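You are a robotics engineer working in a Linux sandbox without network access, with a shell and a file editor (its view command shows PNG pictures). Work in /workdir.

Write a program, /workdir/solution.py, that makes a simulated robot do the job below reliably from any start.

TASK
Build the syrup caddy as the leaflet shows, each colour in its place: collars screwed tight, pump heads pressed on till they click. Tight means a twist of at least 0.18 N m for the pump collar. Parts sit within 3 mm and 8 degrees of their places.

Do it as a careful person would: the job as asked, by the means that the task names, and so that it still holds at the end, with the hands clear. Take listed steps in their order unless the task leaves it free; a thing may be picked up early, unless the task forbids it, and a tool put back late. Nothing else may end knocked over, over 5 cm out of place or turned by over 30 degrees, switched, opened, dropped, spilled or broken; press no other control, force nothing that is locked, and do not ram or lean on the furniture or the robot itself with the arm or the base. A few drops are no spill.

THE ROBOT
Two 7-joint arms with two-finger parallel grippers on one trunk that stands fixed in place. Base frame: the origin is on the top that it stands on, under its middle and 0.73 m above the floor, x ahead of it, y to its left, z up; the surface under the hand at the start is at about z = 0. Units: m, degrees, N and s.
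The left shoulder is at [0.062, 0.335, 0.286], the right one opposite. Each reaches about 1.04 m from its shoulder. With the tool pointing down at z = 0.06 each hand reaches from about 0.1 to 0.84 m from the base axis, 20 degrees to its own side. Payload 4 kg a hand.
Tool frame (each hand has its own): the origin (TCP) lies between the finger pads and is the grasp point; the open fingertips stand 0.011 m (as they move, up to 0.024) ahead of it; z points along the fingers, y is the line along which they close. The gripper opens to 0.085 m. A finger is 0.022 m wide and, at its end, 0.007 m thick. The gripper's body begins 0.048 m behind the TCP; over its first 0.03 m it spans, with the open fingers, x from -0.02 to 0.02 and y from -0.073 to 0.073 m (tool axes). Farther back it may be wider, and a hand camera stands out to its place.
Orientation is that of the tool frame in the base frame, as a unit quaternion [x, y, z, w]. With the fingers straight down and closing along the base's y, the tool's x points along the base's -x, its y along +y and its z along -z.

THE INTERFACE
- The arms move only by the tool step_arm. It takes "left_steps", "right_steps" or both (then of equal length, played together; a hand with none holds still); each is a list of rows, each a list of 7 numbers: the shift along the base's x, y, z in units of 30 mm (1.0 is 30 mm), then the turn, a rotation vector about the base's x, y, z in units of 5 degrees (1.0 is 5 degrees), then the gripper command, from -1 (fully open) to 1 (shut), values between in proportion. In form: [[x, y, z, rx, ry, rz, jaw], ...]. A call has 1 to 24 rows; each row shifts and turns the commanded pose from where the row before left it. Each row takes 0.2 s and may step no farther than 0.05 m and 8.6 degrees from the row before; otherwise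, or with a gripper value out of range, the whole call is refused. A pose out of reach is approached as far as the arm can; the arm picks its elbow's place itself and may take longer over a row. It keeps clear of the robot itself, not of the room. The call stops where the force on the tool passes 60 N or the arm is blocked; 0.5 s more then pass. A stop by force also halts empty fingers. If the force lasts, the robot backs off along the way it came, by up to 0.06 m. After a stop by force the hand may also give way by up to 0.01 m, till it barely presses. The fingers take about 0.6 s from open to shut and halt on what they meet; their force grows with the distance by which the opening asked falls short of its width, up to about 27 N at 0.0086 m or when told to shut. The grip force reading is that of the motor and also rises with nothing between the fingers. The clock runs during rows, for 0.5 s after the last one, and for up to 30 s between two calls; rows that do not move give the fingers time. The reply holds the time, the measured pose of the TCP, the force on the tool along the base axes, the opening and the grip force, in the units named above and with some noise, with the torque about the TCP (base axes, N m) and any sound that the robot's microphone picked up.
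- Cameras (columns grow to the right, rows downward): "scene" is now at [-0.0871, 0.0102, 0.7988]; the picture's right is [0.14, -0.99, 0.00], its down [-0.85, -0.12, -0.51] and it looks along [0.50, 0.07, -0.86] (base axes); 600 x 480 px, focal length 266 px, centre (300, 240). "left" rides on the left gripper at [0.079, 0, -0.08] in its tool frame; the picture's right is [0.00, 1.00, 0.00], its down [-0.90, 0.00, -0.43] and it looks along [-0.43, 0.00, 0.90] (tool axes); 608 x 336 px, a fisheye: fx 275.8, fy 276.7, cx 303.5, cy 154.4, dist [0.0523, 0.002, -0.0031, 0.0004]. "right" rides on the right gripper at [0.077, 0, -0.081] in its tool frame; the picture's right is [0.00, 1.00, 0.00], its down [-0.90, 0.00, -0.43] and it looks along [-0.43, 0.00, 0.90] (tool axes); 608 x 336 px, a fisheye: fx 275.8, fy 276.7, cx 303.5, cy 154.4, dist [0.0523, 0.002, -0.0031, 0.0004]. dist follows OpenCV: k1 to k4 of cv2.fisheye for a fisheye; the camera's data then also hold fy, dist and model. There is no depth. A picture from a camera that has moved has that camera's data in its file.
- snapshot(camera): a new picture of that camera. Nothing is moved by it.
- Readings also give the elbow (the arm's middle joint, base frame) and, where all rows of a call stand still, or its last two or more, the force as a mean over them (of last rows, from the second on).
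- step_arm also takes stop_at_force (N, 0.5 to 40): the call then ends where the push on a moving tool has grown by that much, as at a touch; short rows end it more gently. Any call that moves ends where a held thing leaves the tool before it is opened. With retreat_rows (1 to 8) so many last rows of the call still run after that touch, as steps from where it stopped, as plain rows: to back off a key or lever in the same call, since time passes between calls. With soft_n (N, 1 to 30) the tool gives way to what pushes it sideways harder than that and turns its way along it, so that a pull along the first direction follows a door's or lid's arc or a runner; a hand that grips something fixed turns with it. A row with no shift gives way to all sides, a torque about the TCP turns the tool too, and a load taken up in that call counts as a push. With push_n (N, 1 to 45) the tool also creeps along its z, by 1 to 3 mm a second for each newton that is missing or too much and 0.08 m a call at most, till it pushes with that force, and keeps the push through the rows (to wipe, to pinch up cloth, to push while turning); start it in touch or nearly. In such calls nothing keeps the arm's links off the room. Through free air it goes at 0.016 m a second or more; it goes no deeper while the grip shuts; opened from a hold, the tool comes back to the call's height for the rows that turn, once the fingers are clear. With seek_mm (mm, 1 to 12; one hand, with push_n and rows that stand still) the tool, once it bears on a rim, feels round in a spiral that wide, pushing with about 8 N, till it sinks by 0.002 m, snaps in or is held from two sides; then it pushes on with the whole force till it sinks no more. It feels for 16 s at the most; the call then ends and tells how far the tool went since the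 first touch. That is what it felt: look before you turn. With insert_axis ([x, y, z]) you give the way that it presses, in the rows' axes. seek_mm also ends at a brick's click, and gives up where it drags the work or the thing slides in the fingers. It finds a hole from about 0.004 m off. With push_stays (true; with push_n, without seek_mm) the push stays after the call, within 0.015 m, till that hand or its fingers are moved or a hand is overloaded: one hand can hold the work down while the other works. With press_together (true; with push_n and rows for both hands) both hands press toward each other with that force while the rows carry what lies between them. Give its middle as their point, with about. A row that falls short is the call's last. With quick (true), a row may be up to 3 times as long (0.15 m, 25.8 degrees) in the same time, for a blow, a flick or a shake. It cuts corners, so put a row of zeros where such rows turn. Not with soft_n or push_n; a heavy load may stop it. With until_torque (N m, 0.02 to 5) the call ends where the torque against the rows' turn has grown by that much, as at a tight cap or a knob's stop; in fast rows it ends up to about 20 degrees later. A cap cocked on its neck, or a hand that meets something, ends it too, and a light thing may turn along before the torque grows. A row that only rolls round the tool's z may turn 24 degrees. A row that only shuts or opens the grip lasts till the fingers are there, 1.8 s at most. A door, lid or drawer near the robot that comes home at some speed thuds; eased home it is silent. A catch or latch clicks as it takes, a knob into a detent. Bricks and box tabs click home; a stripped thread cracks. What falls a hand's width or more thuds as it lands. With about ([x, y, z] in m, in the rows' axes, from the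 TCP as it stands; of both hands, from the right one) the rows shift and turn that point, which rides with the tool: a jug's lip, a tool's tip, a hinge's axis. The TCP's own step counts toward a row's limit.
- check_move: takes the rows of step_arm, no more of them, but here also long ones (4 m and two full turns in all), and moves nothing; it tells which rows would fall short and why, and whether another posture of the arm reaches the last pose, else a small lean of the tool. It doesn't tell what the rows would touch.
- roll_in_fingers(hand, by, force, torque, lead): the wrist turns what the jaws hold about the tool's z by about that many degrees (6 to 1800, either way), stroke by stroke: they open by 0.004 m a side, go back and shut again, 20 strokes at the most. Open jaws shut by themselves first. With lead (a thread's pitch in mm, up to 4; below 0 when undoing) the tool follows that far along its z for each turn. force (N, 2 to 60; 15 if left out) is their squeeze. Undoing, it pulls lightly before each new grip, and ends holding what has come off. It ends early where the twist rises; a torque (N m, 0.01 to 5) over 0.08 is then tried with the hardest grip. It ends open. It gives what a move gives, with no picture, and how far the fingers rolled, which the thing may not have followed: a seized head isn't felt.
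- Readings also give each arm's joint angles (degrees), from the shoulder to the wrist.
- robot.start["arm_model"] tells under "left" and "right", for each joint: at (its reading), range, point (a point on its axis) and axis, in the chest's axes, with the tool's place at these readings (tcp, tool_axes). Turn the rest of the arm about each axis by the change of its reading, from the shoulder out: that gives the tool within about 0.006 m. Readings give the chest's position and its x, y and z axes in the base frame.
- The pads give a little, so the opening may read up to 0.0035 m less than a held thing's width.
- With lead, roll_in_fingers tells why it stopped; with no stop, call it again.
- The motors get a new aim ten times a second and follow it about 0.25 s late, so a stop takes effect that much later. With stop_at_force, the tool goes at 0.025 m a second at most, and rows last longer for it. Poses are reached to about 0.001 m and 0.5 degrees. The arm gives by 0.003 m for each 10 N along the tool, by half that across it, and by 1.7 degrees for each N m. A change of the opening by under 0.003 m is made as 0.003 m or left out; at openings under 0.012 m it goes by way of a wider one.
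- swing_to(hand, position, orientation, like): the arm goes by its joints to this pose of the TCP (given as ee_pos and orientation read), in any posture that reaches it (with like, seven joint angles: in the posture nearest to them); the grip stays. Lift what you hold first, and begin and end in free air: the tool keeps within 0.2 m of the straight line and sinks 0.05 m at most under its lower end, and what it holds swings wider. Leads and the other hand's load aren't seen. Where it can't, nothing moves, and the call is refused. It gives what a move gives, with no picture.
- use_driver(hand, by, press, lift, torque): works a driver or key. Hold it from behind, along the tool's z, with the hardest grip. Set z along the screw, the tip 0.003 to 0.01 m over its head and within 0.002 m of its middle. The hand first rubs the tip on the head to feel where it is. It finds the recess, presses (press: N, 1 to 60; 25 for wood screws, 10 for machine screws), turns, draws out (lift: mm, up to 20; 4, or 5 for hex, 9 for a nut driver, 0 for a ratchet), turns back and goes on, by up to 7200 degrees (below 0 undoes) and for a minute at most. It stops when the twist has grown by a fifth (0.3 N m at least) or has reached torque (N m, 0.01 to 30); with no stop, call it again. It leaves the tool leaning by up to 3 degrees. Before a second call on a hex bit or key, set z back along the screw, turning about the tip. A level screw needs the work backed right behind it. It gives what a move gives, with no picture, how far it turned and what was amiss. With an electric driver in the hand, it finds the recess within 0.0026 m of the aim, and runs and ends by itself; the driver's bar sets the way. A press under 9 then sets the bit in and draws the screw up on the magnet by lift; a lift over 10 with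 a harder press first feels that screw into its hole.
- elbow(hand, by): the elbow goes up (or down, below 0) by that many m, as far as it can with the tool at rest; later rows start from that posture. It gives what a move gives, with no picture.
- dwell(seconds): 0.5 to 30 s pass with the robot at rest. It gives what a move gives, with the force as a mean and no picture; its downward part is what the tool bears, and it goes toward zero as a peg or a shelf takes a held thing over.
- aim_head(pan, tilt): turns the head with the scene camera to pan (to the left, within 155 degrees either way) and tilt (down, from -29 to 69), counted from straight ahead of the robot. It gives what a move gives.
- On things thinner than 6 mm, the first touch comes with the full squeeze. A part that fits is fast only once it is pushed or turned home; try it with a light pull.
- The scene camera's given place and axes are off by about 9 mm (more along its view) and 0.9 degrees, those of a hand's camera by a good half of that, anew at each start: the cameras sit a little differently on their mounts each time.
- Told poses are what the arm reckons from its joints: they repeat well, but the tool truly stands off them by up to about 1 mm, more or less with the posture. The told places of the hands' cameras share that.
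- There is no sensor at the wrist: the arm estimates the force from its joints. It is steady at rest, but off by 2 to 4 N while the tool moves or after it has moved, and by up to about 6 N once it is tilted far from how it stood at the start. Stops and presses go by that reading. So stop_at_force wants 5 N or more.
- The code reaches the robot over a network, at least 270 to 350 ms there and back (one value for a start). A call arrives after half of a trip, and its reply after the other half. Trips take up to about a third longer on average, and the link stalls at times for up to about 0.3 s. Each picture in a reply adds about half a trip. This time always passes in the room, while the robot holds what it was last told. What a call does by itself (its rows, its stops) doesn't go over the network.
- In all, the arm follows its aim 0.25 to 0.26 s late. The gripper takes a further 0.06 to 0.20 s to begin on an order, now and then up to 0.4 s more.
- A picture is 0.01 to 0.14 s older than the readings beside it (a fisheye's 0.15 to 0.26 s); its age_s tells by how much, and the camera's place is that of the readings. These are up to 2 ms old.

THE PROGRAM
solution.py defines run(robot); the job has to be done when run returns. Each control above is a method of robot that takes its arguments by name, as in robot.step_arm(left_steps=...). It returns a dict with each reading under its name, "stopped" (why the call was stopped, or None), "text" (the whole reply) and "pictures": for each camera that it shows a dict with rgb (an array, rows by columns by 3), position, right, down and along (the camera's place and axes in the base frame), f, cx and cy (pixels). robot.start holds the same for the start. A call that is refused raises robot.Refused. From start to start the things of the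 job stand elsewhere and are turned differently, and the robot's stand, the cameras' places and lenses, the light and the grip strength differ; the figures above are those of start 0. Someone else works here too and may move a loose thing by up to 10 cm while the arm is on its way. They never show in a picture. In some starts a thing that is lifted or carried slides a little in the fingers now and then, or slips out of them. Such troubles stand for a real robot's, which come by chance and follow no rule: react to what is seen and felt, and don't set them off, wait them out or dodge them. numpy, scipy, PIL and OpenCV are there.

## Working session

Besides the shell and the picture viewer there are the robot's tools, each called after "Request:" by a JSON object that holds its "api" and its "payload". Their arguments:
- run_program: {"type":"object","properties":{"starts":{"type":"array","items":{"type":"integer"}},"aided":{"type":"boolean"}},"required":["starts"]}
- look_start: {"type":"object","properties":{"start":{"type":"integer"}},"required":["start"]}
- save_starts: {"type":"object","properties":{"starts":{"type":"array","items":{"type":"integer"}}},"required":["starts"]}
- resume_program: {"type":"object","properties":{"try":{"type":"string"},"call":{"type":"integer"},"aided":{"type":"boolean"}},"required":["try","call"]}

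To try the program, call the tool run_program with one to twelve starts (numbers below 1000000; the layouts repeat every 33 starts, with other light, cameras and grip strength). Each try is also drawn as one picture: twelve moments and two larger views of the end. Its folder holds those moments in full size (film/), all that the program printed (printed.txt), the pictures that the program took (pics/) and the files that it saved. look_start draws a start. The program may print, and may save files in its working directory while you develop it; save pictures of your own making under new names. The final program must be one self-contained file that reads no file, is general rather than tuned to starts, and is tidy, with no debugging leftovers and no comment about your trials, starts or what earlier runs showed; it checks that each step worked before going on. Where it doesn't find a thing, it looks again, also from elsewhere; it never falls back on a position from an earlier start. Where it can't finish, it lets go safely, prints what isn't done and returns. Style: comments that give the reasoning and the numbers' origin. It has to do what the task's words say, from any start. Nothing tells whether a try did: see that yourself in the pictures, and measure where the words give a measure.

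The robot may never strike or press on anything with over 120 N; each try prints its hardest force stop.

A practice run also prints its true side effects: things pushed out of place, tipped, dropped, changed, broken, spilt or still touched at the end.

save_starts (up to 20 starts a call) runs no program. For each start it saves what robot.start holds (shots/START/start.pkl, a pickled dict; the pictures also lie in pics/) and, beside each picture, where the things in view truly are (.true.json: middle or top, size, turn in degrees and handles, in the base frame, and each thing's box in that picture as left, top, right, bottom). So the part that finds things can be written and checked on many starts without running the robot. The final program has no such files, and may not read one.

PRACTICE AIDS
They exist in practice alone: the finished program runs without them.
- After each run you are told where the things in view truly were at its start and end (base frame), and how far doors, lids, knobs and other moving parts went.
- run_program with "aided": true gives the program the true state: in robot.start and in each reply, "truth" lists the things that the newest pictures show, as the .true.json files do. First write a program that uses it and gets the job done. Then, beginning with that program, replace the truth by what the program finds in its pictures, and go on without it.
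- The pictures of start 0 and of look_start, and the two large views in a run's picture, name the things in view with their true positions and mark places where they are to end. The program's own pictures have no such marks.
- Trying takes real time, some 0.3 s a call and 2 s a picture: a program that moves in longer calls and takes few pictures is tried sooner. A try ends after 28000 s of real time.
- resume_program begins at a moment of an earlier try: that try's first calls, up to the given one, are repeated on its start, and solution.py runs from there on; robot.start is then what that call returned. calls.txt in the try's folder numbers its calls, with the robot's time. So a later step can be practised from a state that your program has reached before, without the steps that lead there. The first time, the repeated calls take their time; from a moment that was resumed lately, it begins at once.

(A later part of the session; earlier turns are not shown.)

```bash
cd /workdir; grep -nE "PRINT|> build_in" runs/013_start14/log.txt | cut -c1-110 | grep -A2 -B2 -m3 plate | head; T=$(grep -m1 "build_in (ginger plate" runs/013_start14/log.txt | awk '{print int($1)}'); W=210 dev/L 013_start14 $((T)) 1400 'fit grey|fit white|search| sw |\{1\}' | head -100
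```

```text
537:1010.6    88 > build_in (lime head)
591:1080.3    91 > build_in (mango head)
653:1164.8    98 > build_in (ginger plate)
688:1212.3   101 > build_in (lime plate)
724:1261.7   102 > build_in (mango plate)
742:1288.4   104 PRINT Trying again: no way was found to get the mango plate to its place.
743:1288.4   104 > build_in (mango plate)
1164 375 st r {1} [386.5 -12.6 248.0|t179.4 y-3.2] F [-1.6, 0.7, -1.5] w 0.0 
1164 fit metal caddy v96 [373.3 -12.8 -0.7|t0.3 y-92.2] -> [373.3 -12.6 -0.8|t0.4 y-92.2] share 0.69
1164 fit black collar v96 [388.6 -13.2 105.3|t0.4 y-92.2] -> [388.7 -13.3 105.3|t0.3 y-92.3] share 0.38
1164 = measure_seat (mango head v96) -> [388.6 -13.3 150.3|t0.4 y177.8] caddy [373.3 -12.6 -0.8|t0.4 y-92.2] ERR[-0.9 -0.6 -1.3] true t0 y-92.0
1164 fit mango head v96 [387.2 -13.2 151.1|t0.7 y176.9] -> [389.5 -13.3 150.6|t0.7 y177.6] share 0.66
1164 = check (mango head v96) -> None [389.5 -13.3 150.6|t0.7 y177.6] ERR[-1.5 -1.6  0. ] true t0 y-93.0
1164 CK 13 call 376
1164 > build_in (ginger plate)
1164 = to_pick (ginger plate) -> (right G(0, 25, 90) stage [333.2 -11.1 12.0|t0.4 y-92.2]) 
1169 377 st r {1} [386.5 -12.7 247.7|t179.3 y-3.2] F [-1.3, 0.4, -1.2] w 0.0599 
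1172 378 sw r [329.9 -334.7 220.9|t154.9 y-1.0] F [-0.2, -0.4, -1.2] w 0.0599 
1178 380 st r {22, sf: 12} [330.4 -334.6 92.8|t154.9 y-1.0] F [-0.8, -0.8, -0.7] w 0.0599 
1178 fit ginger plate v98 [303.2 -334.2 9.0|t0.1 y89.0] -> [301.9 -335.0 9.0|t0.1 y89.7] share 0.84
1178 = confirm (ginger plate v98) -> True [301.9 -335.0 9.0|t0.1 y89.7] ERR[-2.1 -1.  -0. ] true t0 y-90.0
1180 382 st r {1} [329.2 -335.1 93.1|t154.9 y-0.5] F [-1.6, 0.0, -1.2] w 0.0599 
1184 383 st r {13, sf: 9} [307.6 -335.2 47.4|t155.0 y-0.3] F [-0.4, -0.6, -2.2] w 0.0599 
1185 384 st r {1, sf: 9} [308.0 -335.1 47.6|t154.9 y-0.4] F [-0.1, 0.1, -1.2] w 0.0599 
1186 385 st r {1} [308.0 -335.0 47.5|t154.9 y-0.4] F [-0.2, 0.1, -1.1] w 0.0461 
1189 386 st r {10} [308.0 -334.7 240.1|t154.9 y-0.4] F [-1.7, -0.1, -1.4] w 0.0461 
1189 fit ginger plate v99 [301.9 -334.7 201.6|t0.1 y89.7] -> [301.0 -335.3 201.8|t0.7 y90.2] share 0.83
1189 = measure_held (right) -> v99 [301.0 -335.3 201.8|t0.7 y90.2] ERR[-2.8 -0.3  0.8] true t0 y-90.0 inhand [9.9 0.6 37.6|t155.6 y-90.5]
1189 = to_go_on (right) -> (build [329.8 -99.0 12.0|t0.4 y-92.2]) 
1189 > insert (right [329.8 -99.0 12.0|t0.4 y-92.2] True)
1196 388 sw r [323.2 -99.3 239.1|t155.0 y177.1] F [0.0, 0.0, -1.5] w 0.0461 
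1203 389 st r {24, sf: 12} [322.3 -99.2 97.4|t155.6 y177.1] F [0.7, 1.1, -0.8] w 0.0461 
1204 390 st r {3, sf: 12} [322.5 -99.8 79.9|t155.6 y177.1] F [-0.6, -1.3, -0.7] w 0.0461 
1204 fit ginger plate v100 [329.0 -99.3 41.5|t0.1 y-92.2] -> [328.4 -99.9 41.3|t0.4 y-92.1] share 0.73
1204 = measure_held (right) -> v100 [328.4 -99.9 41.3|t0.4 y-92.1] ERR[ 2.5 -0.9  0.3] true t1 y87.0 inhand [10.6 0.0 37.6|t155.2 y-90.7]
1204 fit metal caddy v100 [373.3 -12.6 -0.8|t0.4 y-92.2] -> [376.4 -11.6 -0.7|t0.4 y-92.3] share 0.53
1204 = measure_seat (ginger plate v100) -> [332.9 -97.9 12.1|t0.4 y-92.3] caddy [376.4 -11.6 -0.7|t0.4 y-92.3] ERR[ 2.3  0.4 -1.2] true t0 y-92.0
1206 392 st r {3, sf: 12} [326.0 -97.5 65.3|t154.7 y177.1] F [0.3, 0.2, -0.4] w 0.0461 
1209 393 st r {8, sf: 8} [327.1 -98.5 51.3|t155.0 y177.0] F [-2.7, -1.0, 2.5] w 0.0461 stopped in row 8 (right hand): the force on the tool changed by as much as was asked; the commanded pose now lies on the ro
1209 = lower (right [332.9 -97.9 12.1|t0.4 y-92.3] 0.009 8) -> None high 0.6
1210 394 st r {1} [327.6 -97.3 51.2|t155.0 y177.1] F [0.4, -0.4, 0.0] w 0.0599 
1212 395 st r {4} [305.8 -96.5 97.6|t154.9 y177.1] F [0.0, 0.8, -0.1] w 0.0599 
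1212 fit metal caddy v101 [376.4 -11.6 -0.7|t0.4 y-92.3] -> [375.7 -12.3 -0.5|t0.3 y-92.2] share 0.56
1212 = measure_seat (ginger plate v101) -> [332.3 -98.7 12.3|t0.3 y-92.2] caddy [375.7 -12.3 -0.5|t0.3 y-92.2] ERR[ 1.6 -0.3 -1. ] true t0 y-92.0
1212 fit ginger plate v101 [332.9 -97.9 12.1|t0.4 y-92.3] -> [333.2 -98.5 12.6|t0.2 y-92.7] share 0.82
1212 = check (ginger plate v101) -> None [333.2 -98.5 12.6|t0.2 y-92.7] ERR[ 2.2 -0.5 -0.4] true t0 y87.0
1212 CK 14 call 396
1212 > build_in (lime plate)
1212 = to_pick (lime plate) -> (right G(0, 25, 90) build [339.1 77.2 12.3|t0.3 y-92.2]) 
1214 397 st r {1} [306.0 -96.5 97.1|t155.0 y177.0] F [0.1, 0.8, 0.0] w 0.0599 
1216 398 st r {4} [305.5 -96.1 220.5|t155.0 y177.0] F [0.3, 0.0, -0.8] w 0.0599 
1221 399 sw r [416.4 -334.5 220.5|t155.3 y0.4] F [-1.8, 0.5, -1.1] w 0.0599 
1228 401 st r {22, sf: 12} [416.0 -334.1 93.6|t155.3 y0.5] F [-0.8, -0.5, -2.1] w 0.0599 
1228 fit lime plate v103 [389.6 -334.0 9.1|t0.2 y90.5] -> [388.4 -335.0 9.1|t0.2 y90.5] share 0.71
1228 = confirm (lime plate v103) -> True [388.4 -335.0 9.1|t0.2 y90.5] ERR[-1.6 -1.   0.1] true t0 y-90.0
1232 403 st r {13, sf: 9} [394.2 -334.8 47.5|t154.7 y0.8] F [-0.7, 0.0, -1.1] w 0.0599 
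1233 404 st r {1, sf: 9} [394.0 -334.9 47.6|t155.3 y0.4] F [-1.0, 0.1, 0.0] w 0.0599 
1235 405 st r {1} [394.1 -334.9 47.6|t155.3 y0.4] F [-1.0, 0.1, -0.1] w 0.0461 
1237 406 st r {10} [393.9 -335.1 240.5|t155.4 y0.4] F [-0.2, 0.8, -2.4] w 0.0461 
1237 fit lime plate v104 [388.4 -335.1 202.0|t0.4 y90.3] -> [387.3 -335.7 202.1|t0.7 y90.3] share 0.79
1237 = measure_held (right) -> v104 [387.3 -335.7 202.1|t0.7 y90.3] ERR[-2.5 -0.7  0.1] true t0 y-90.0 inhand [10.0 0.6 37.7|t156.1 y-89.9]
1237 = to_go_on (right) -> (build [339.1 77.2 12.3|t0.3 y-92.2]) 
1237 > insert (right [339.1 77.2 12.3|t0.3 y-92.2] True)
1242 408 sw r [452.1 -87.2 255.5|t167.0 y91.0] F [-0.4, 0.4, -0.8] w 0.0461 
1245 409 sw r [332.0 77.3 239.5|t155.8 y177.9] F [-0.2, 0.7, -0.1] w 0.0461 
1252 410 st r {24, sf: 12} [332.7 76.4 97.6|t155.8 y177.8] F [0.7, -0.5, -0.3] w 0.0461 
1253 411 st r {3, sf: 12} [333.0 76.9 80.1|t155.8 y177.8] F [0.3, -0.1, 0.1] w 0.0461 
1253 fit lime plate v105 [339.4 77.2 41.7|t0.3 y-92.3] -> [339.2 76.7 41.5|t0.3 y-92.5] share 0.67
1253 = measure_held (right) -> v105 [339.2 76.7 41.5|t0.3 y-92.5] ERR[ 2.1 -0.3  0.5] true t0 y87.0 inhand [10.2 0.1 37.7|t156.1 y-89.7]
1253 fit metal caddy v105 [375.7 -12.3 -0.5|t0.3 y-92.2] -> [375.9 -13.5 -0.3|t0.4 y-92.3] share 0.56
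1253 = measure_seat (lime plate v105) -> [339.3 76.1 12.4|t0.4 y-92.3] caddy [375.9 -13.5 -0.3|t0.4 y-92.3] ERR[ 1.8 -1.4 -0.8] true t0 y-92.0
1256 413 st r {3, sf: 12} [332.9 76.5 66.3|t155.8 y178.3] F [0.6, -0.5, -1.0] w 0.0461 
1258 414 st r {8, sf: 8} [333.3 76.6 51.6|t155.6 y177.7] F [-0.6, 0.5, -0.6] w 0.0461 stopped in row 8 (right hand): the force on the tool changed by as much as was asked; the commanded pose now lies on the row
1258 = lower (right [339.3 76.1 12.4|t0.4 y-92.3] 0.009 8) -> None high 0.6
1260 415 st r {1} [332.0 75.9 51.8|t155.6 y177.7] F [-0.2, 0.2, -0.4] w 0.0599 
1261 416 st r {4} [311.7 77.3 97.1|t155.7 y177.9] F [0.3, -0.4, -0.9] w 0.0599 
1261 fit metal caddy v106 [375.9 -13.5 -0.3|t0.4 y-92.3] -> [375.7 -13.2 -0.1|t0.3 y-92.3] share 0.58
1261 = measure_seat (lime plate v106) -> [339.1 76.3 12.7|t0.3 y-92.3] caddy [375.7 -13.2 -0.1|t0.3 y-92.3] ERR[ 1.5 -1.2 -0.6] true t0 y-92.0
1261 fit lime plate v106 [339.3 76.1 12.4|t0.4 y-92.3] -> [339.7 76.2 12.9|t0.2 y-92.3] share 0.81
1261 = check (lime plate v106) -> None [339.7 76.2 12.9|t0.2 y-92.3] ERR[ 2.7 -0.8 -0.1] true t0 y87.0
1261 CK 15 call 417
1261 > build_in (mango plate)
1261 = to_pick (mango plate) -> (right G(0, 25, 90) build [335.6 -11.6 12.7|t0.3 y-92.3]) 
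1264 418 st r {1} [312.0 77.3 97.0|t155.7 y177.9] F [0.2, -0.4, -1.1] w 0.0599 
1265 419 st r {4} [311.5 77.0 222.1|t155.8 y177.9] F [-0.8, 0.2, -0.5] w 0.0599 
1270 420 sw r [498.8 -337.7 223.3|t159.9 y2.5] F [-1.2, 1.5, -1.0] w 0.0599 
1277 422 st r {22, sf: 12} [498.5 -337.2 93.0|t159.9 y2.6] F [-1.4, -0.3, -0.6] w 0.0599 
1277 fit mango plate v108 [479.0 -333.7 8.8|t5.8 y91.6] -> [476.6 -334.0 8.8|t5.7 y88.8] share 0.57
1277 = confirm (mango plate v108) -> True [476.6 -334.0 8.8|t5.7 y88.8] ERR[-0.9 -0.9 -0.3] true t0 y-90.0
1279 424 st r {1} [496.2 -338.7 94.3|t159.3 y0.0] F [-0.4, -0.9, -1.6] w 0.0599 
1280 425 st r {1} [495.9 -339.1 95.3|t159.8 y-0.4] F [-0.4, -0.9, -0.7] w 0.0599 
1283 426 st r {13, sf: 9} [478.8 -335.8 47.2|t159.7 y0.1] F [-1.0, 0.3, -0.6] w 0.0599 
1285 427 st r {1} [479.1 -336.0 47.6|t159.8 y0.1] F [-0.8, 0.3, -0.4] w 0.0464 
1288 428 st r {10} [479.5 -336.1 238.9|t159.8 y0.1] F [-1.8, -0.5, -2.4] w 0.0464 
1288 fit mango plate v109 [477.1 -334.0 200.1|t5.9 y89.0] -> [475.9 -334.4 200.6|t5.0 y86.8] share 0.46
1288 = measure_held (right) -> v109 [476.5 -335.8 203.4|t4.7 y89.8] ERR[ 2.  -0.9  2.4] true t0 y-90.0 inhand [9.3 1.6 34.3|t164.5 y-89.8]
1288 ! to_go_on (right) no way was found to get the mango plate to its place
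1288 ! build_in (mango plate) no way was found to get the mango plate to its place
1288 PRINT Trying again: no way was found to get the mango plate to its place.
1288 > build_in (mango plate)
1288 ! to_go_on (right) no way was found to get the mango plate to its place
1288 ! build_in (mango plate) no way was found to get the mango plate to its place
1288 PRINT Trying again: no way was found to get the mango plate to its place.
1288 > get_rid (right)
1288 fit mango plate v110 [476.5 -335.8 203.4|t4.7 y89.8] -> [476.6 -335.9 203.4|t4.8 y89.9] share 0.82
1288 = measure_held (right) -> v110 [476.6 -335.9 203.4|t4.8 y89.9] ERR[ 2.1 -1.   3.3] true t0 y-90.0 inhand [9.4 1.7 34.4|t164.6 y-89.9]
1288 ! to_go_on (right) no way was found to get the mango plate to its place
```

```bash
cd /workdir; T=$(grep -m1 PRINT runs/013_start16/log.txt | awk '{print int($1)}'); grep "recognise" runs/013_start16/log.txt | cut -c1-150;  W=210 dev/L 013_start16 $((T-25)) $((T+130)) 'fit grey|fit white|search| sw ' | head -70
```

```text
  95.4    11 = recognise (metal caddy) -> 0.5288 [404.1 3.4 0.1|t0.2 y-100.2] ERR[ 1.   1.3 -0.4] true t0 y-100.0
  95.4    12 = recognise (lime bottle) -> 0.573 [275.7 313.1 10.0|t0.4 y-10.8] ERR[1.  0.8 1. ] true t0 y79.0
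  95.4    14 = recognise (mango bottle) -> 0.6583 [329.6 441.2 1.0|t0.1 y46.6] ERR[1.6 1.3 1. ] true t0 y-43.0
  95.4    15 = recognise (ginger bottle) -> 0.5949 [436.8 434.6 0.7|t0.1 y5.9] ERR[1.8 0.7 0.7] true t0 y-83.0
  95.4    16 = recognise (white pump) -> 0.791 [454.3 -218.1 9.6|t0.1 y-0.6] ERR[0.3 2.  0.6] true t0 y-90.0
  95.4    16 = recognise (white pump) -> 0.7813 [368.2 -218.2 9.2|t0.1 y-2.3] ERR[0.3 1.7 0.2] true t0 y-90.0
  95.4    17 = recognise (white pump) -> 0.7103 [282.5 -218.7 9.3|t0.0 y5.3] ERR[0.5 1.3 0.3] true t0 y-90.0
  95.4    18 = recognise (lime head) -> 0.7926 [551.5 -370.1 1.5|t12.6 y47.2] ERR[1.6 0.3 0.4] true t0 y142.0
  95.4    19 = recognise (mango head) -> 0.7162 [404.1 -418.1 1.5|t9.7 y-178.3] ERR[0.7 0.4 0.5] true t0 y-92.0
  95.4    21 = recognise (ginger head) -> 0.6548 [380.9 -275.8 8.8|t0.1 y-179.4] ERR[ 0.9  1.  -0.7] true t0 y-90.0
  95.4    21 = recognise (lime plate) -> 0.6473 [369.2 -337.3 9.2|t0.1 y90.7] ERR[1.2 1.7 0.2] true t0 y-90.0
  95.4    21 = recognise (mango plate) -> 0.6564 [455.4 -337.6 9.3|t0.1 y90.8] ERR[1.4 1.4 0.3] true t0 y-90.0
  95.4    22 = recognise (ginger plate) -> 0.6146 [282.5 -337.9 9.0|t0.2 y88.1] ERR[ 0.5  1.1 -0. ] true t0 y-90.0
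  95.4    22 = recognise (black collar) -> 0.6221 [622.5 273.7 -0.2|t0.0 y0.9] ERR[ 1.5 -0.3 -0.7] true t0 y17.0
  95.4    23 = recognise (black collar) -> 0.6214 [459.5 195.0 8.6|t0.1 y-1.3] ERR[ 1.5 -1.  -0.9] true t0 y168.0
  95.4    27 = recognise (black collar) -> 0.5412 [222.7 -15.0 -0.1|t0.0 y4.9] ERR[-0.3  1.  -0.6] true t0 y-32.0
1008.8    70 = recognise (lime head) -> 0.7811 [557.8 -368.6 0.6|t0.2 y49.9] ERR[0.2 1.3 0.1] true t0 y139.0
969 289 sw r [538.0 -356.0 227.3|t167.5 y-132.7] F [0.8, 1.6, -0.1] w 0.0416 
976 291 st r {24, sf: 12} [538.3 -355.8 85.2|t167.5 y-132.7] F [1.4, 1.5, 1.7] w 0.0416 
976 fit lime head v76 [551.5 -370.1 1.5|t12.6 y47.2] -> [551.4 -369.9 1.5|t11.8 y50.9] share 0.59
976 fit lime head v76 [551.3 -370.2 3.5|t12.4 y51.3] -> [550.5 -370.3 3.5|t12.4 y51.7] share 0.60
976 = confirm (lime head v76) -> True [550.5 -370.3 3.5|t12.4 y51.7] ERR[-0.7 -0.1  3.4] true t0 y142.0
980 293 st r {2} [533.8 -362.3 88.5|t167.4 y-128.4] F [1.0, 2.5, -0.2] w 0.0416 
984 294 st r {13, sf: 9} [542.9 -368.2 39.2|t167.4 y-128.5] F [-0.5, 1.4, 2.5] w 0.0416 
985 295 st r {1, sf: 9} [543.0 -366.6 39.8|t168.1 y-128.5] F [-0.5, 1.8, 2.0] w 0.0416 
986 296 st r {1, sf: 9} [544.1 -367.1 40.1|t167.5 y-128.0] F [-0.1, 0.7, 2.2] w 0.0416 
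988 297 st r {1} [545.0 -365.3 47.2|t167.1 y-127.8] F [-3.3, 4.2, 14.2] w 0.0 
990 298 st r {1} [544.5 -365.3 47.2|t167.1 y-127.8] F [0.8, 1.9, 2.0] w 0.042 
991 299 st r {3} [532.5 -364.6 81.6|t167.6 y-128.4] F [0.7, 0.8, -0.2] w 0.042 
991 ! build_in (lime head) the fingers didn't close on the lime head as they should
991 PRINT Trying again: the fingers didn't close on the lime head as they should.
991 CK 11 call 299
991 > build_in (lime head)
991 > find (lime head)
991 > look_at ([ 0.5482 -0.3693  0.0148])
993 300 st r {4} [532.7 -364.7 227.2|t167.8 y-128.4] F [1.2, 0.9, 1.0] w 0.042 
998 301 sw r [569.9 -493.3 223.8|t150.0 y-79.7] F [0.8, 3.2, 1.6] w 0.042 
1003 303 sw r [601.4 -368.4 223.9|t165.2 y0.3] F [2.1, 2.0, 1.7] w 0.042 
1006 305 sw r [611.1 -236.7 250.5|t164.8 y50.7] F [-0.2, -1.1, 0.9] w 0.042 
1008 306 sw r [526.0 -245.5 223.7|t149.9 y99.8] F [1.0, 1.5, 0.5] w 0.042 
1008 = recognise (lime head) -> 0.7811 [557.8 -368.6 0.6|t0.2 y49.9] ERR[0.2 1.3 0.1] true t0 y139.0
1008 = to_pick (lime head) -> (right G(0, 0, 180) build [433.6 87.8 151.0|t0.3 y170.0]) 
1011 308 st r {1} [526.3 -245.7 223.3|t150.0 y99.6] F [0.6, 1.6, 0.6] w 0.042 
1014 309 sw r [558.3 -369.0 222.7|t179.8 y49.8] F [-0.6, 1.6, 3.3] w 0.042 
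1021 311 st r {24, sf: 12} [557.9 -368.7 80.4|t179.9 y49.8] F [1.2, 2.8, 2.4] w 0.042 
1021 fit lime head v81 [557.8 -368.6 0.6|t0.2 y49.9] -> [558.3 -369.0 0.5|t1.2 y50.1] share 0.78
1021 fit lime head v81 [558.0 -368.6 0.6|t0.6 y49.9] -> [558.1 -368.9 0.6|t0.8 y50.1] share 0.77
1021 = confirm (lime head v81) -> True [558.1 -368.9 0.6|t0.8 y50.1] ERR[0.4 0.9 0.3] true t0 y139.0
1024 313 st r {1} [557.3 -370.4 80.2|t179.1 y49.9] F [1.5, 2.0, 1.7] w 0.042 
1028 314 st r {13, sf: 9} [557.4 -368.7 31.3|t179.2 y50.4] F [0.7, -0.1, 3.3] w 0.042 
1029 315 st r {1, sf: 9} [557.9 -369.3 31.2|t179.2 y49.9] F [-0.4, 0.2, 3.6] w 0.042 
1030 316 st r {1} [557.8 -369.2 31.1|t179.2 y49.9] F [-0.4, 0.0, 3.8] w 0.028 
1033 317 st r {11} [557.6 -369.2 230.5|t179.2 y49.9] F [1.7, 0.4, 3.1] w 0.028 
1033 fit lime head v82 [557.8 -368.8 200.0|t0.8 y49.9] -> [557.9 -369.0 200.1|t0.9 y49.7] share 0.69
1033 = measure_held (right) -> v82 [557.9 -369.0 200.1|t0.9 y49.7] ERR[0.2 0.7 0.8] true t0 y139.0 inhand [-0.1 0.2 30.4|t179.9 y0.2]
1033 = to_go_on (right) -> (build [433.6 87.8 151.0|t0.3 y170.0]) 
1033 > insert (right [433.6 87.8 151.0|t0.3 y170.0] True)
1039 319 sw r [432.8 87.3 231.1|t179.5 y170.2] F [1.4, 1.0, 0.4] w 0.028 
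1040 320 st r {1, sf: 12} [433.7 88.3 227.3|t179.5 y170.1] F [1.1, 1.7, 1.8] w 0.028 
1040 fit lime head v83 [434.1 88.5 196.9|t0.4 y169.9] -> [434.5 89.3 196.8|t0.1 y169.2] share 0.63
1040 = measure_held (right) -> v83 [434.5 89.3 196.8|t0.1 y169.2] ERR[-0.3  1.7  1.3] true t1 y-100.0 inhand [-0.3 1.0 30.5|t179.5 y0.9]
1040 fit metal caddy v83 [403.1 4.1 -0.3|t0.3 y-100.0] -> [403.7 3.1 -0.3|t0.3 y-100.1] share 0.73
1040 fit black collar v83 [434.4 86.8 106.0|t0.3 y-100.1] -> [434.2 87.6 105.9|t0.3 y-100.1] share 0.57
1040 = measure_seat (lime head v83) -> [434.0 87.5 151.0|t0.3 y169.9] caddy [403.7 3.1 -0.3|t0.3 y-100.1] ERR[ 0.6  1.1 -0.8] true t0 y-100.0
1043 322 st r {5, sf: 12} [433.0 86.2 196.8|t179.6 y170.6] F [0.6, 0.9, 5.2] w 0.028 
1044 323 st r {1, sf: 12} [433.1 86.2 197.2|t179.1 y171.0] F [1.9, 0.8, 3.7] w 0.028 
1046 324 st r {8, sf: 6} [433.5 86.4 188.4|t179.2 y171.1] F [2.0, 1.5, 1.7] w 0.028 stopped in row 7 (right hand): the force on the tool changed by as much as was asked; the commanded pose now lies on the row's
1046 = lower (right [434.0 87.5 151.0|t0.3 y169.9] 0.01 6) -> None high 6.9
1064 325 st r {2, 'push_n': 20, 'seek_mm': 4, 'insert_axis': [0, 0, -1]} [433.3 86.9 185.7|t178.7 y172.1] F [-1.1, -0.4, 8.6] w 0.028 
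1064 = feel_in (20) -> right joints allow a turn about the tool's z of: [340.0, -90.0] | the right tool went since the first touch: [0.0001, 0.0, -0.0017] 
1065 326 st r {1} [433.2 87.0 185.7|t178.7 y172.1] F [0.7, 0.0, 1.9] w 0.042 
1067 327 st r {4} [432.0 85.7 231.3|t179.2 y171.2] F [1.9, 3.5, 0.5] w 0.042 
1067 fit metal caddy v84 [403.7 3.1 -0.3|t0.3 y-100.1] -> [404.0 2.9 -0.3|t0.2 y-100.0] share 0.75
1067 fit black collar v84 [434.6 86.7 105.9|t0.2 y-100.0] -> [434.7 87.3 105.9|t0.3 y-100.0] share 0.38
1067 = measure_seat (lime head v84) -> [434.6 87.3 150.9|t0.2 y170.0] caddy [404.0 2.9 -0.3|t0.2 y-100.0] ERR[ 0.9  0.9 -0.8] true t0 y-100.0
1067 fit lime head v84 [434.0 87.5 151.0|t0.3 y169.9] -> [436.2 87.4 151.7|t0.1 y169.9] share 0.52
1067 = check (lime head v84) -> None [436.2 87.4 151.7|t0.1 y169.9] ERR[ 2.4  1.7 -2.8] true t0 y-98.0
1067 > press_head (right lime head)
1070 329 st r {1} [431.8 85.8 230.5|t179.2 y171.2] F [1.9, 3.5, 0.6] w 0.0 
1071 330 st r {3, sf: 12} [436.4 87.3 218.9|t179.8 y169.7] F [2.0, 2.0, 3.0] w 0.0 
1076 331 st r {18, sf: 34} [437.4 88.6 197.2|t179.4 y169.7] F [-2.1, -0.5, 24.9] w 0.0  ('heard', 'snap')
1077 332 st r {4} [435.3 85.7 236.7|t179.5 y169.7] F [-0.3, 1.1, -0.6] w 0.0 
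1078 333 st r {1} [436.1 87.6 248.4|t179.5 y170.2] F [0.8, 1.8, 0.5] w 0.0 
1078 fit metal caddy v85 [404.0 2.9 -0.3|t0.2 y-100.0] -> [403.9 2.8 -0.2|t0.2 y-100.0] share 0.76
1078 fit black collar v85 [434.5 86.6 106.0|t0.2 y-100.0] -> [434.8 87.3 106.0|t0.3 y-100.0] share 0.28
1078 = measure_seat (lime head v85) -> [434.7 87.3 151.0|t0.2 y170.0] caddy [403.9 2.8 -0.2|t0.2 y-100.0] ERR[ 0.8  0.8 -0.7] true t0 y-100.0
1078 fit lime head v85 [436.2 87.4 151.7|t0.1 y169.9] -> [434.4 87.9 151.5|t0.5 y169.1] share 0.58
```

```bash
cd /workdir; for s in 2 14 16 20 0 3; do echo == $s; grep -E "= lower|= feel_in|roll_in|'stop_at_force': 34" runs/013_start$s/log.txt | sed -E 's/left joints allow[^|]*\|//; s/right joints allow[^|]*\|//; s/ q \[[^]]*\]//; s/the commanded pose.*//' | grep -vE "high (-?[01]\.|-?2\.)" | cut -c1-220 | head -24; done
```

```text
== 2
 205.7    32 = lower (left [394.9 38.2 12.4|t0.1 y-0.2] 0.032 15) -> None high 3.4
 506.4    51    193 roll_in_fingers r {'by': 1200, 'force': 20, 'torque': 0.28, 'lead': 3} [394.8 -138.2 136.5|t179.6 y171.1] F [0.1, 0.2, 2.4] w 0.0539  ('fingers rolled', 940.0) ('strokes', 6)
 533.6    51    194 roll_in_fingers r {'by': 1200, 'force': 20, 'torque': 0.28, 'lead': 3} [395.7 -138.1 135.9|t179.8 y-112.8] F [0.2, 0.7, 1.3] w 0.0539 the twist at the wrist rose to the torque asked for ('fingers roll
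 669.8    54    225 roll_in_fingers l {'by': 1200, 'force': 20, 'torque': 0.28, 'lead': 3} [395.2 38.5 134.3|t179.4 y104.2] F [1.1, -1.6, -1.4] w 0.0537  ('fingers rolled', 930.0) ('strokes', 6)
 696.4    54    226 roll_in_fingers l {'by': 1200, 'force': 20, 'torque': 0.28, 'lead': 3} [396.1 38.4 133.6|t179.4 y170.8] F [1.1, -0.1, -0.5] w 0.0532 the twist at the wrist rose to the torque asked for ('fingers rolle
 824.4    61    256 roll_in_fingers r {'by': 1200, 'force': 20, 'torque': 0.28, 'lead': 3} [396.3 -47.5 136.3|t178.8 y-175.3] F [-0.3, 2.0, 1.4] w 0.0539  ('fingers rolled', 940.0) ('strokes', 6)
 851.4    61    257 roll_in_fingers r {'by': 1200, 'force': 20, 'torque': 0.28, 'lead': 3} [397.1 -49.1 135.0|t178.8 y-98.5] F [0.6, 2.1, 2.4] w 0.0532 the twist at the wrist rose to the torque asked for ('fingers rolled
 887.3    65 = lower (right [396.6 -139.4 150.9|t0.1 y179.9] 0.01 6) -> None high 6.2
 904.8    65 = feel_in (20) ->  the right tool went since the first touch: [0.0006, -0.0011, -0.0012] 
 916.8    65    281 step_arm r {'right_steps': 18, 'stop_at_force': 34} [395.9 -137.5 196.6|t179.3 y-30.5] F [-2.7, -2.2, 27.7] w 0.0  ('heard', 'snap')
 958.5    69 = lower (right [396.4 35.8 150.5|t0.1 y179.6] 0.01 6) -> None high 7.3
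 975.9    69 = feel_in (20) ->  the right tool went since the first touch: [0.0, -0.0001, -0.0012] 
 990.4    70    310 step_arm r {'right_steps': 17, 'stop_at_force': 34} [396.9 36.9 196.4|t179.5 y30.9] F [-0.9, -4.0, 23.7] w 0.0  ('heard', 'snap')
1083.2    78 = lower (right [396.6 -51.5 150.7|t0.1 y179.8] 0.01 6) -> None high 7.0
1100.7    78 = feel_in (20) ->  the right tool went since the first touch: [0.0015, -0.0009, -0.0012] 
1111.9    78    353 step_arm r {'right_steps': 17, 'stop_at_force': 34} [394.6 -48.8 196.6|t179.0 y-14.9] F [-2.1, -2.3, 26.6] w 0.0  ('heard', 'snap')
1161.9    82 = lower (right [340.5 36.1 12.5|t0.1 y-90.2] 0.009 8) -> None high 13.0
1167.2    82 = feel_in (8) ->  the right tool went since the first touch: [0.0016, 0.0008, -0.0117] | stopped in row 2 (right hand): it sank and bears again, or is held from two sides; 
1221.4    84 = lower (left [340.2 -136.7 13.1|t0.1 y-89.9] 0.009 8) -> None high 10.2
1239.7    84 = feel_in (8) ->  the left tool went since the first touch: [-0.001, -0.0004, -0.0003] 
== 14
 221.3    34 = lower (right [391.7 73.7 12.7|t0.3 y-2.0] 0.032 15) -> None high 3.1
 456.4    68 = lower (right [389.2 -14.2 22.6|t0.3 y42.8] 0.096 8) -> None high 65.3
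 465.3    68 = feel_in (8) ->  the right tool went since the first touch: [0.0001, 0.0074, -0.0339] | stopped in row 2 (right hand): it sank and bears again, or is held from two sides; 
 609.0    73    228 roll_in_fingers l {'by': 1200, 'force': 20, 'torque': 0.28, 'lead': 3} [386.3 -99.6 134.6|t178.8 y112.7] F [-1.1, -1.4, 0.5] w 0.0536  ('fingers rolled', 920.0) ('strokes', 6)
 635.9    73    229 roll_in_fingers l {'by': 1200, 'force': 20, 'torque': 0.28, 'lead': 3} [387.7 -99.4 134.1|t178.5 y174.6] F [-0.2, -1.9, 2.3] w 0.0533 the twist at the wrist rose to the torque asked for ('fingers roll
 684.6    78 = lower (right [392.1 74.7 114.4|t0.3 y12.9] 0.046 8) -> None high 17.4
 703.0    78 = feel_in (8) ->  the right tool went since the first touch: [0.0001, -0.0008, -0.003] 
 785.1    78    259 roll_in_fingers r {'by': 1200, 'force': 20, 'torque': 0.28, 'lead': 3} [392.6 73.4 137.0|t178.8 y-152.6] F [-0.5, -0.6, -0.8] w 0.052  ('fingers rolled', 930.0) ('strokes', 6)
 811.9    78    260 roll_in_fingers r {'by': 1200, 'force': 20, 'torque': 0.28, 'lead': 3} [393.2 73.3 136.4|t178.8 y-78.7] F [-0.4, -0.8, -0.8] w 0.052 the twist at the wrist rose to the torque asked for ('fingers rolle
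 939.7    83    292 roll_in_fingers r {'by': 1200, 'force': 20, 'torque': 0.28, 'lead': 3} [389.6 -11.6 134.2|t179.4 y-167.3] F [0.3, -0.3, -0.7] w 0.0533  ('fingers rolled', 930.0) ('strokes', 6)
 966.5    83    293 roll_in_fingers r {'by': 1200, 'force': 20, 'torque': 0.28, 'lead': 3} [388.5 -12.3 133.3|t179.5 y-94.3] F [0.0, -0.6, -1.1] w 0.052 the twist at the wrist rose to the torque asked for ('fingers rolle
1004.5    88 = lower (right [385.6 -101.5 150.4|t0.3 y177.8] 0.01 6) -> None high 6.6
1007.7    88 = feel_in (20) ->  the right tool went since the first touch: [0.0001, 0.0006, -0.0073] | heard: snap | stopped in row 2 (right hand): it sank and bears again, or is held from two sides; 
1047.5    91 = lower (right [392.6 73.7 150.4|t0.3 y177.6] 0.01 6) -> None high 6.1
1064.9    91 = feel_in (20) ->  the right tool went since the first touch: [0.0021, -0.0008, -0.0014] 
1077.7    91    340 step_arm r {'right_steps': 18, 'stop_at_force': 34} [392.0 75.7 197.2|t179.1 y-2.8] F [-3.5, -3.7, 19.5] w 0.0  ('heard', 'snap')
1132.6    97 = lower (right [388.9 -13.8 150.4|t0.3 y177.8] 0.01 6) -> None high 6.9
1150.0    97 = feel_in (20) ->  the right tool went since the first touch: [0.0002, 0.0004, -0.0012] 
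1161.9    97    373 step_arm r {'right_steps': 17, 'stop_at_force': 34} [386.8 -11.6 197.1|t178.7 y-3.0] F [-3.5, -2.8, 22.5] w 0.0  ('heard', 'snap')
== 16
 530.9    54    192 roll_in_fingers l {'by': 1200, 'force': 20, 'torque': 0.28, 'lead': 3} [403.1 -87.7 136.6|t178.9 y115.6] F [-1.5, -1.4, -0.5] w 0.0528  ('fingers rolled', 910.0) ('strokes', 6)
 558.1    54    193 roll_in_fingers l {'by': 1200, 'force': 20, 'torque': 0.28, 'lead': 3} [403.1 -86.9 134.9|t178.8 y173.6] F [-0.3, -1.9, -0.1] w 0.0536 the twist at the wrist rose to the torque asked for ('fingers rol
 598.6    57 = lower (left [435.9 85.2 115.0|t0.3 y34.9] 0.046 8) -> None high 15.3
 603.3    57 = feel_in (8) ->  the left tool went since the first touch: [-0.0013, 0.0009, -0.0183] | stopped in row 2 (left hand): it sank and bears again, or is held from two sides; 
 687.2    57    226 roll_in_fingers l {'by': 1200, 'force': 20, 'torque': 0.28, 'lead': 3} [433.1 86.1 135.5|t179.3 y109.4] F [-0.5, 0.5, 0.0] w 0.054  ('fingers rolled', 930.0) ('strokes', 6)
 714.0    57    227 roll_in_fingers l {'by': 1200, 'force': 20, 'torque': 0.28, 'lead': 3} [434.8 86.1 134.7|t179.3 y-176.6] F [0.6, -1.5, 0.6] w 0.0536 the twist at the wrist rose to the torque asked for ('fingers rolle
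 754.2    62 = lower (left [420.4 -1.2 114.7|t0.3 y-10.2] 0.046 8) -> None high 15.7
 772.8    62 = feel_in (8) ->  the left tool went since the first touch: [0.0005, 0.0004, -0.001] 
 859.0    62    258 roll_in_fingers l {'by': 1200, 'force': 20, 'torque': 0.28, 'lead': 3} [418.2 -2.2 135.9|t179.4 y109.5] F [-1.4, 0.3, 0.1] w 0.052  ('fingers rolled', 930.0) ('strokes', 6)
 885.8    62    259 roll_in_fingers l {'by': 1200, 'force': 20, 'torque': 0.28, 'lead': 3} [418.0 -1.2 134.3|t179.2 y-174.2] F [0.6, -0.3, 0.4] w 0.052 the twist at the wrist rose to the torque asked for ('fingers rolled
 929.6    66 = lower (right [403.0 -86.3 150.6|t0.3 y170.1] 0.01 6) -> None high 5.5
 947.1    66 = feel_in (20) ->  the right tool went since the first touch: [0.0018, -0.0012, -0.0009] 
 959.5    67    284 step_arm r {'right_steps': 17, 'stop_at_force': 34} [401.0 -84.6 196.9|t179.0 y-39.5] F [-3.1, 0.3, 24.9] w 0.0  ('heard', 'snap')
1046.6    73 = lower (right [434.0 87.5 151.0|t0.3 y169.9] 0.01 6) -> None high 6.9
1064.1    73 = feel_in (20) ->  the right tool went since the first touch: [0.0001, 0.0, -0.0017] 
1076.0    74    331 step_arm r {'right_steps': 18, 'stop_at_force': 34} [437.4 88.6 197.2|t179.4 y169.7] F [-2.1, -0.5, 24.9] w 0.0  ('heard', 'snap')
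1116.5    78 = lower (right [419.4 0.8 150.8|t0.2 y170.0] 0.01 6) -> None high 8.4
1120.7    78 = feel_in (20) ->  the right tool went since the first touch: [0.0007, -0.0005, -0.0074] | heard: snap | stopped in row 2 (right hand): it sank and bears again, or is held from two sides; 
1171.7    81 = lower (right [349.8 -75.1 12.6|t0.3 y-100.1] 0.009 8) -> None high 11.3
1175.4    81 = feel_in (8) ->  the right tool went since the first touch: [0.0, -0.001, -0.0104] | stopped in row 2 (right hand): it sank and bears again, or is held from two sides; 
== 20
 159.3    27 = lower (left [409.5 -47.3 12.7|t0.2 y0.3] 0.032 15) -> None high 26.7
 178.5    27 = feel_in (15) ->  the left tool went since the first touch: [-0.0064, 0.0004, -0.0011] 
 298.8    41 = lower (left [401.4 127.8 12.7|t0.2 y1.3] 0.032 15) -> None high 34.1
 316.1    41 = feel_in (15) ->  the left tool went since the first touch: [0.0001, -0.0009, -0.0001] | stops so far: 2, the hardest at 78 N 
 322.7    41 = lower (left [401.4 128.2 12.7|t0.2 y1.3] 0.032 15) -> None high 34.1
 340.2    41 = feel_in (15) ->  the left tool went since the first touch: [-0.0013, -0.0003, -0.0001] | stops so far: 2, the hardest at 78 N 
 397.9    53 = lower (left [401.2 127.7 12.7|t0.2 y1.4] 0.032 15) -> None high 31.6
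 415.4    53 = feel_in (15) ->  the left tool went since the first touch: [-0.0013, 0.0005, -0.0001] | stops so far: 2, the hardest at 78 N 
 424.6    53 = lower (left [401.5 127.1 12.6|t0.2 y1.3] 0.032 15) -> None high 31.7
 442.0    53 = feel_in (15) ->  the left tool went since the first touch: [-0.0004, 0.0005, -0.0001] | stops so far: 2, the hardest at 78 N 
 503.6    67 = lower (left [401.3 126.0 12.6|t0.2 y1.3] 0.032 15) -> None high 32.2
 521.1    67 = feel_in (15) ->  the left tool went since the first touch: [-0.0004, 0.0, -0.0001] | stops so far: 2, the hardest at 78 N 
 528.2    67 = lower (left [401.2 126.1 12.5|t0.2 y1.3] 0.032 15) -> None high 31.6
 545.5    67 = feel_in (15) ->  the left tool went since the first touch: [-0.0004, -0.0004, -0.0001] | stops so far: 2, the hardest at 78 N 
 600.6    77 = lower (left [401.6 125.8 12.5|t0.2 y1.3] 0.032 15) -> None high 31.7
 618.1    77 = feel_in (15) ->  the left tool went since the first touch: [-0.0006, -0.0001, -0.0001] | stops so far: 2, the hardest at 78 N 
 625.3    78 = lower (left [401.2 125.8 12.4|t0.2 y1.4] 0.032 15) -> None high 31.9
 642.8    78 = feel_in (15) ->  the left tool went since the first touch: [-0.0006, -0.0003, -0.0001] | stops so far: 2, the hardest at 78 N 
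 705.9    92 = lower (left [401.3 125.6 12.4|t0.2 y1.2] 0.032 15) -> None high 32.2
 723.1    92 = feel_in (15) ->  the left tool went since the first touch: [-0.0003, -0.0007, -0.0002] | stops so far: 2, the hardest at 78 N 
 731.3    92 = lower (left [401.1 125.7 12.4|t0.2 y1.3] 0.032 15) -> None high 32.0
 748.7    92 = feel_in (15) ->  the left tool went since the first touch: [-0.0006, -0.0004, -0.0002] | stops so far: 2, the hardest at 78 N 
 806.1   105 = lower (left [401.2 126.0 12.3|t0.2 y1.2] 0.032 15) -> None high 32.2
 823.6   105 = feel_in (15) ->  the left tool went since the first touch: [-0.0006, -0.0002, -0.0001] | stops so far: 2, the hardest at 78 N 
== 0
 243.2    36 = lower (left [352.6 60.1 12.9|t0.3 y-9.0] 0.032 15) -> None high 28.7
 257.2    36 = feel_in (15) ->  the left tool went since the first touch: [-0.0003, 0.0033, -0.0306] | stopped in row 2 (left hand): it sank and bears again, or is held from two sides; 
== 3
```

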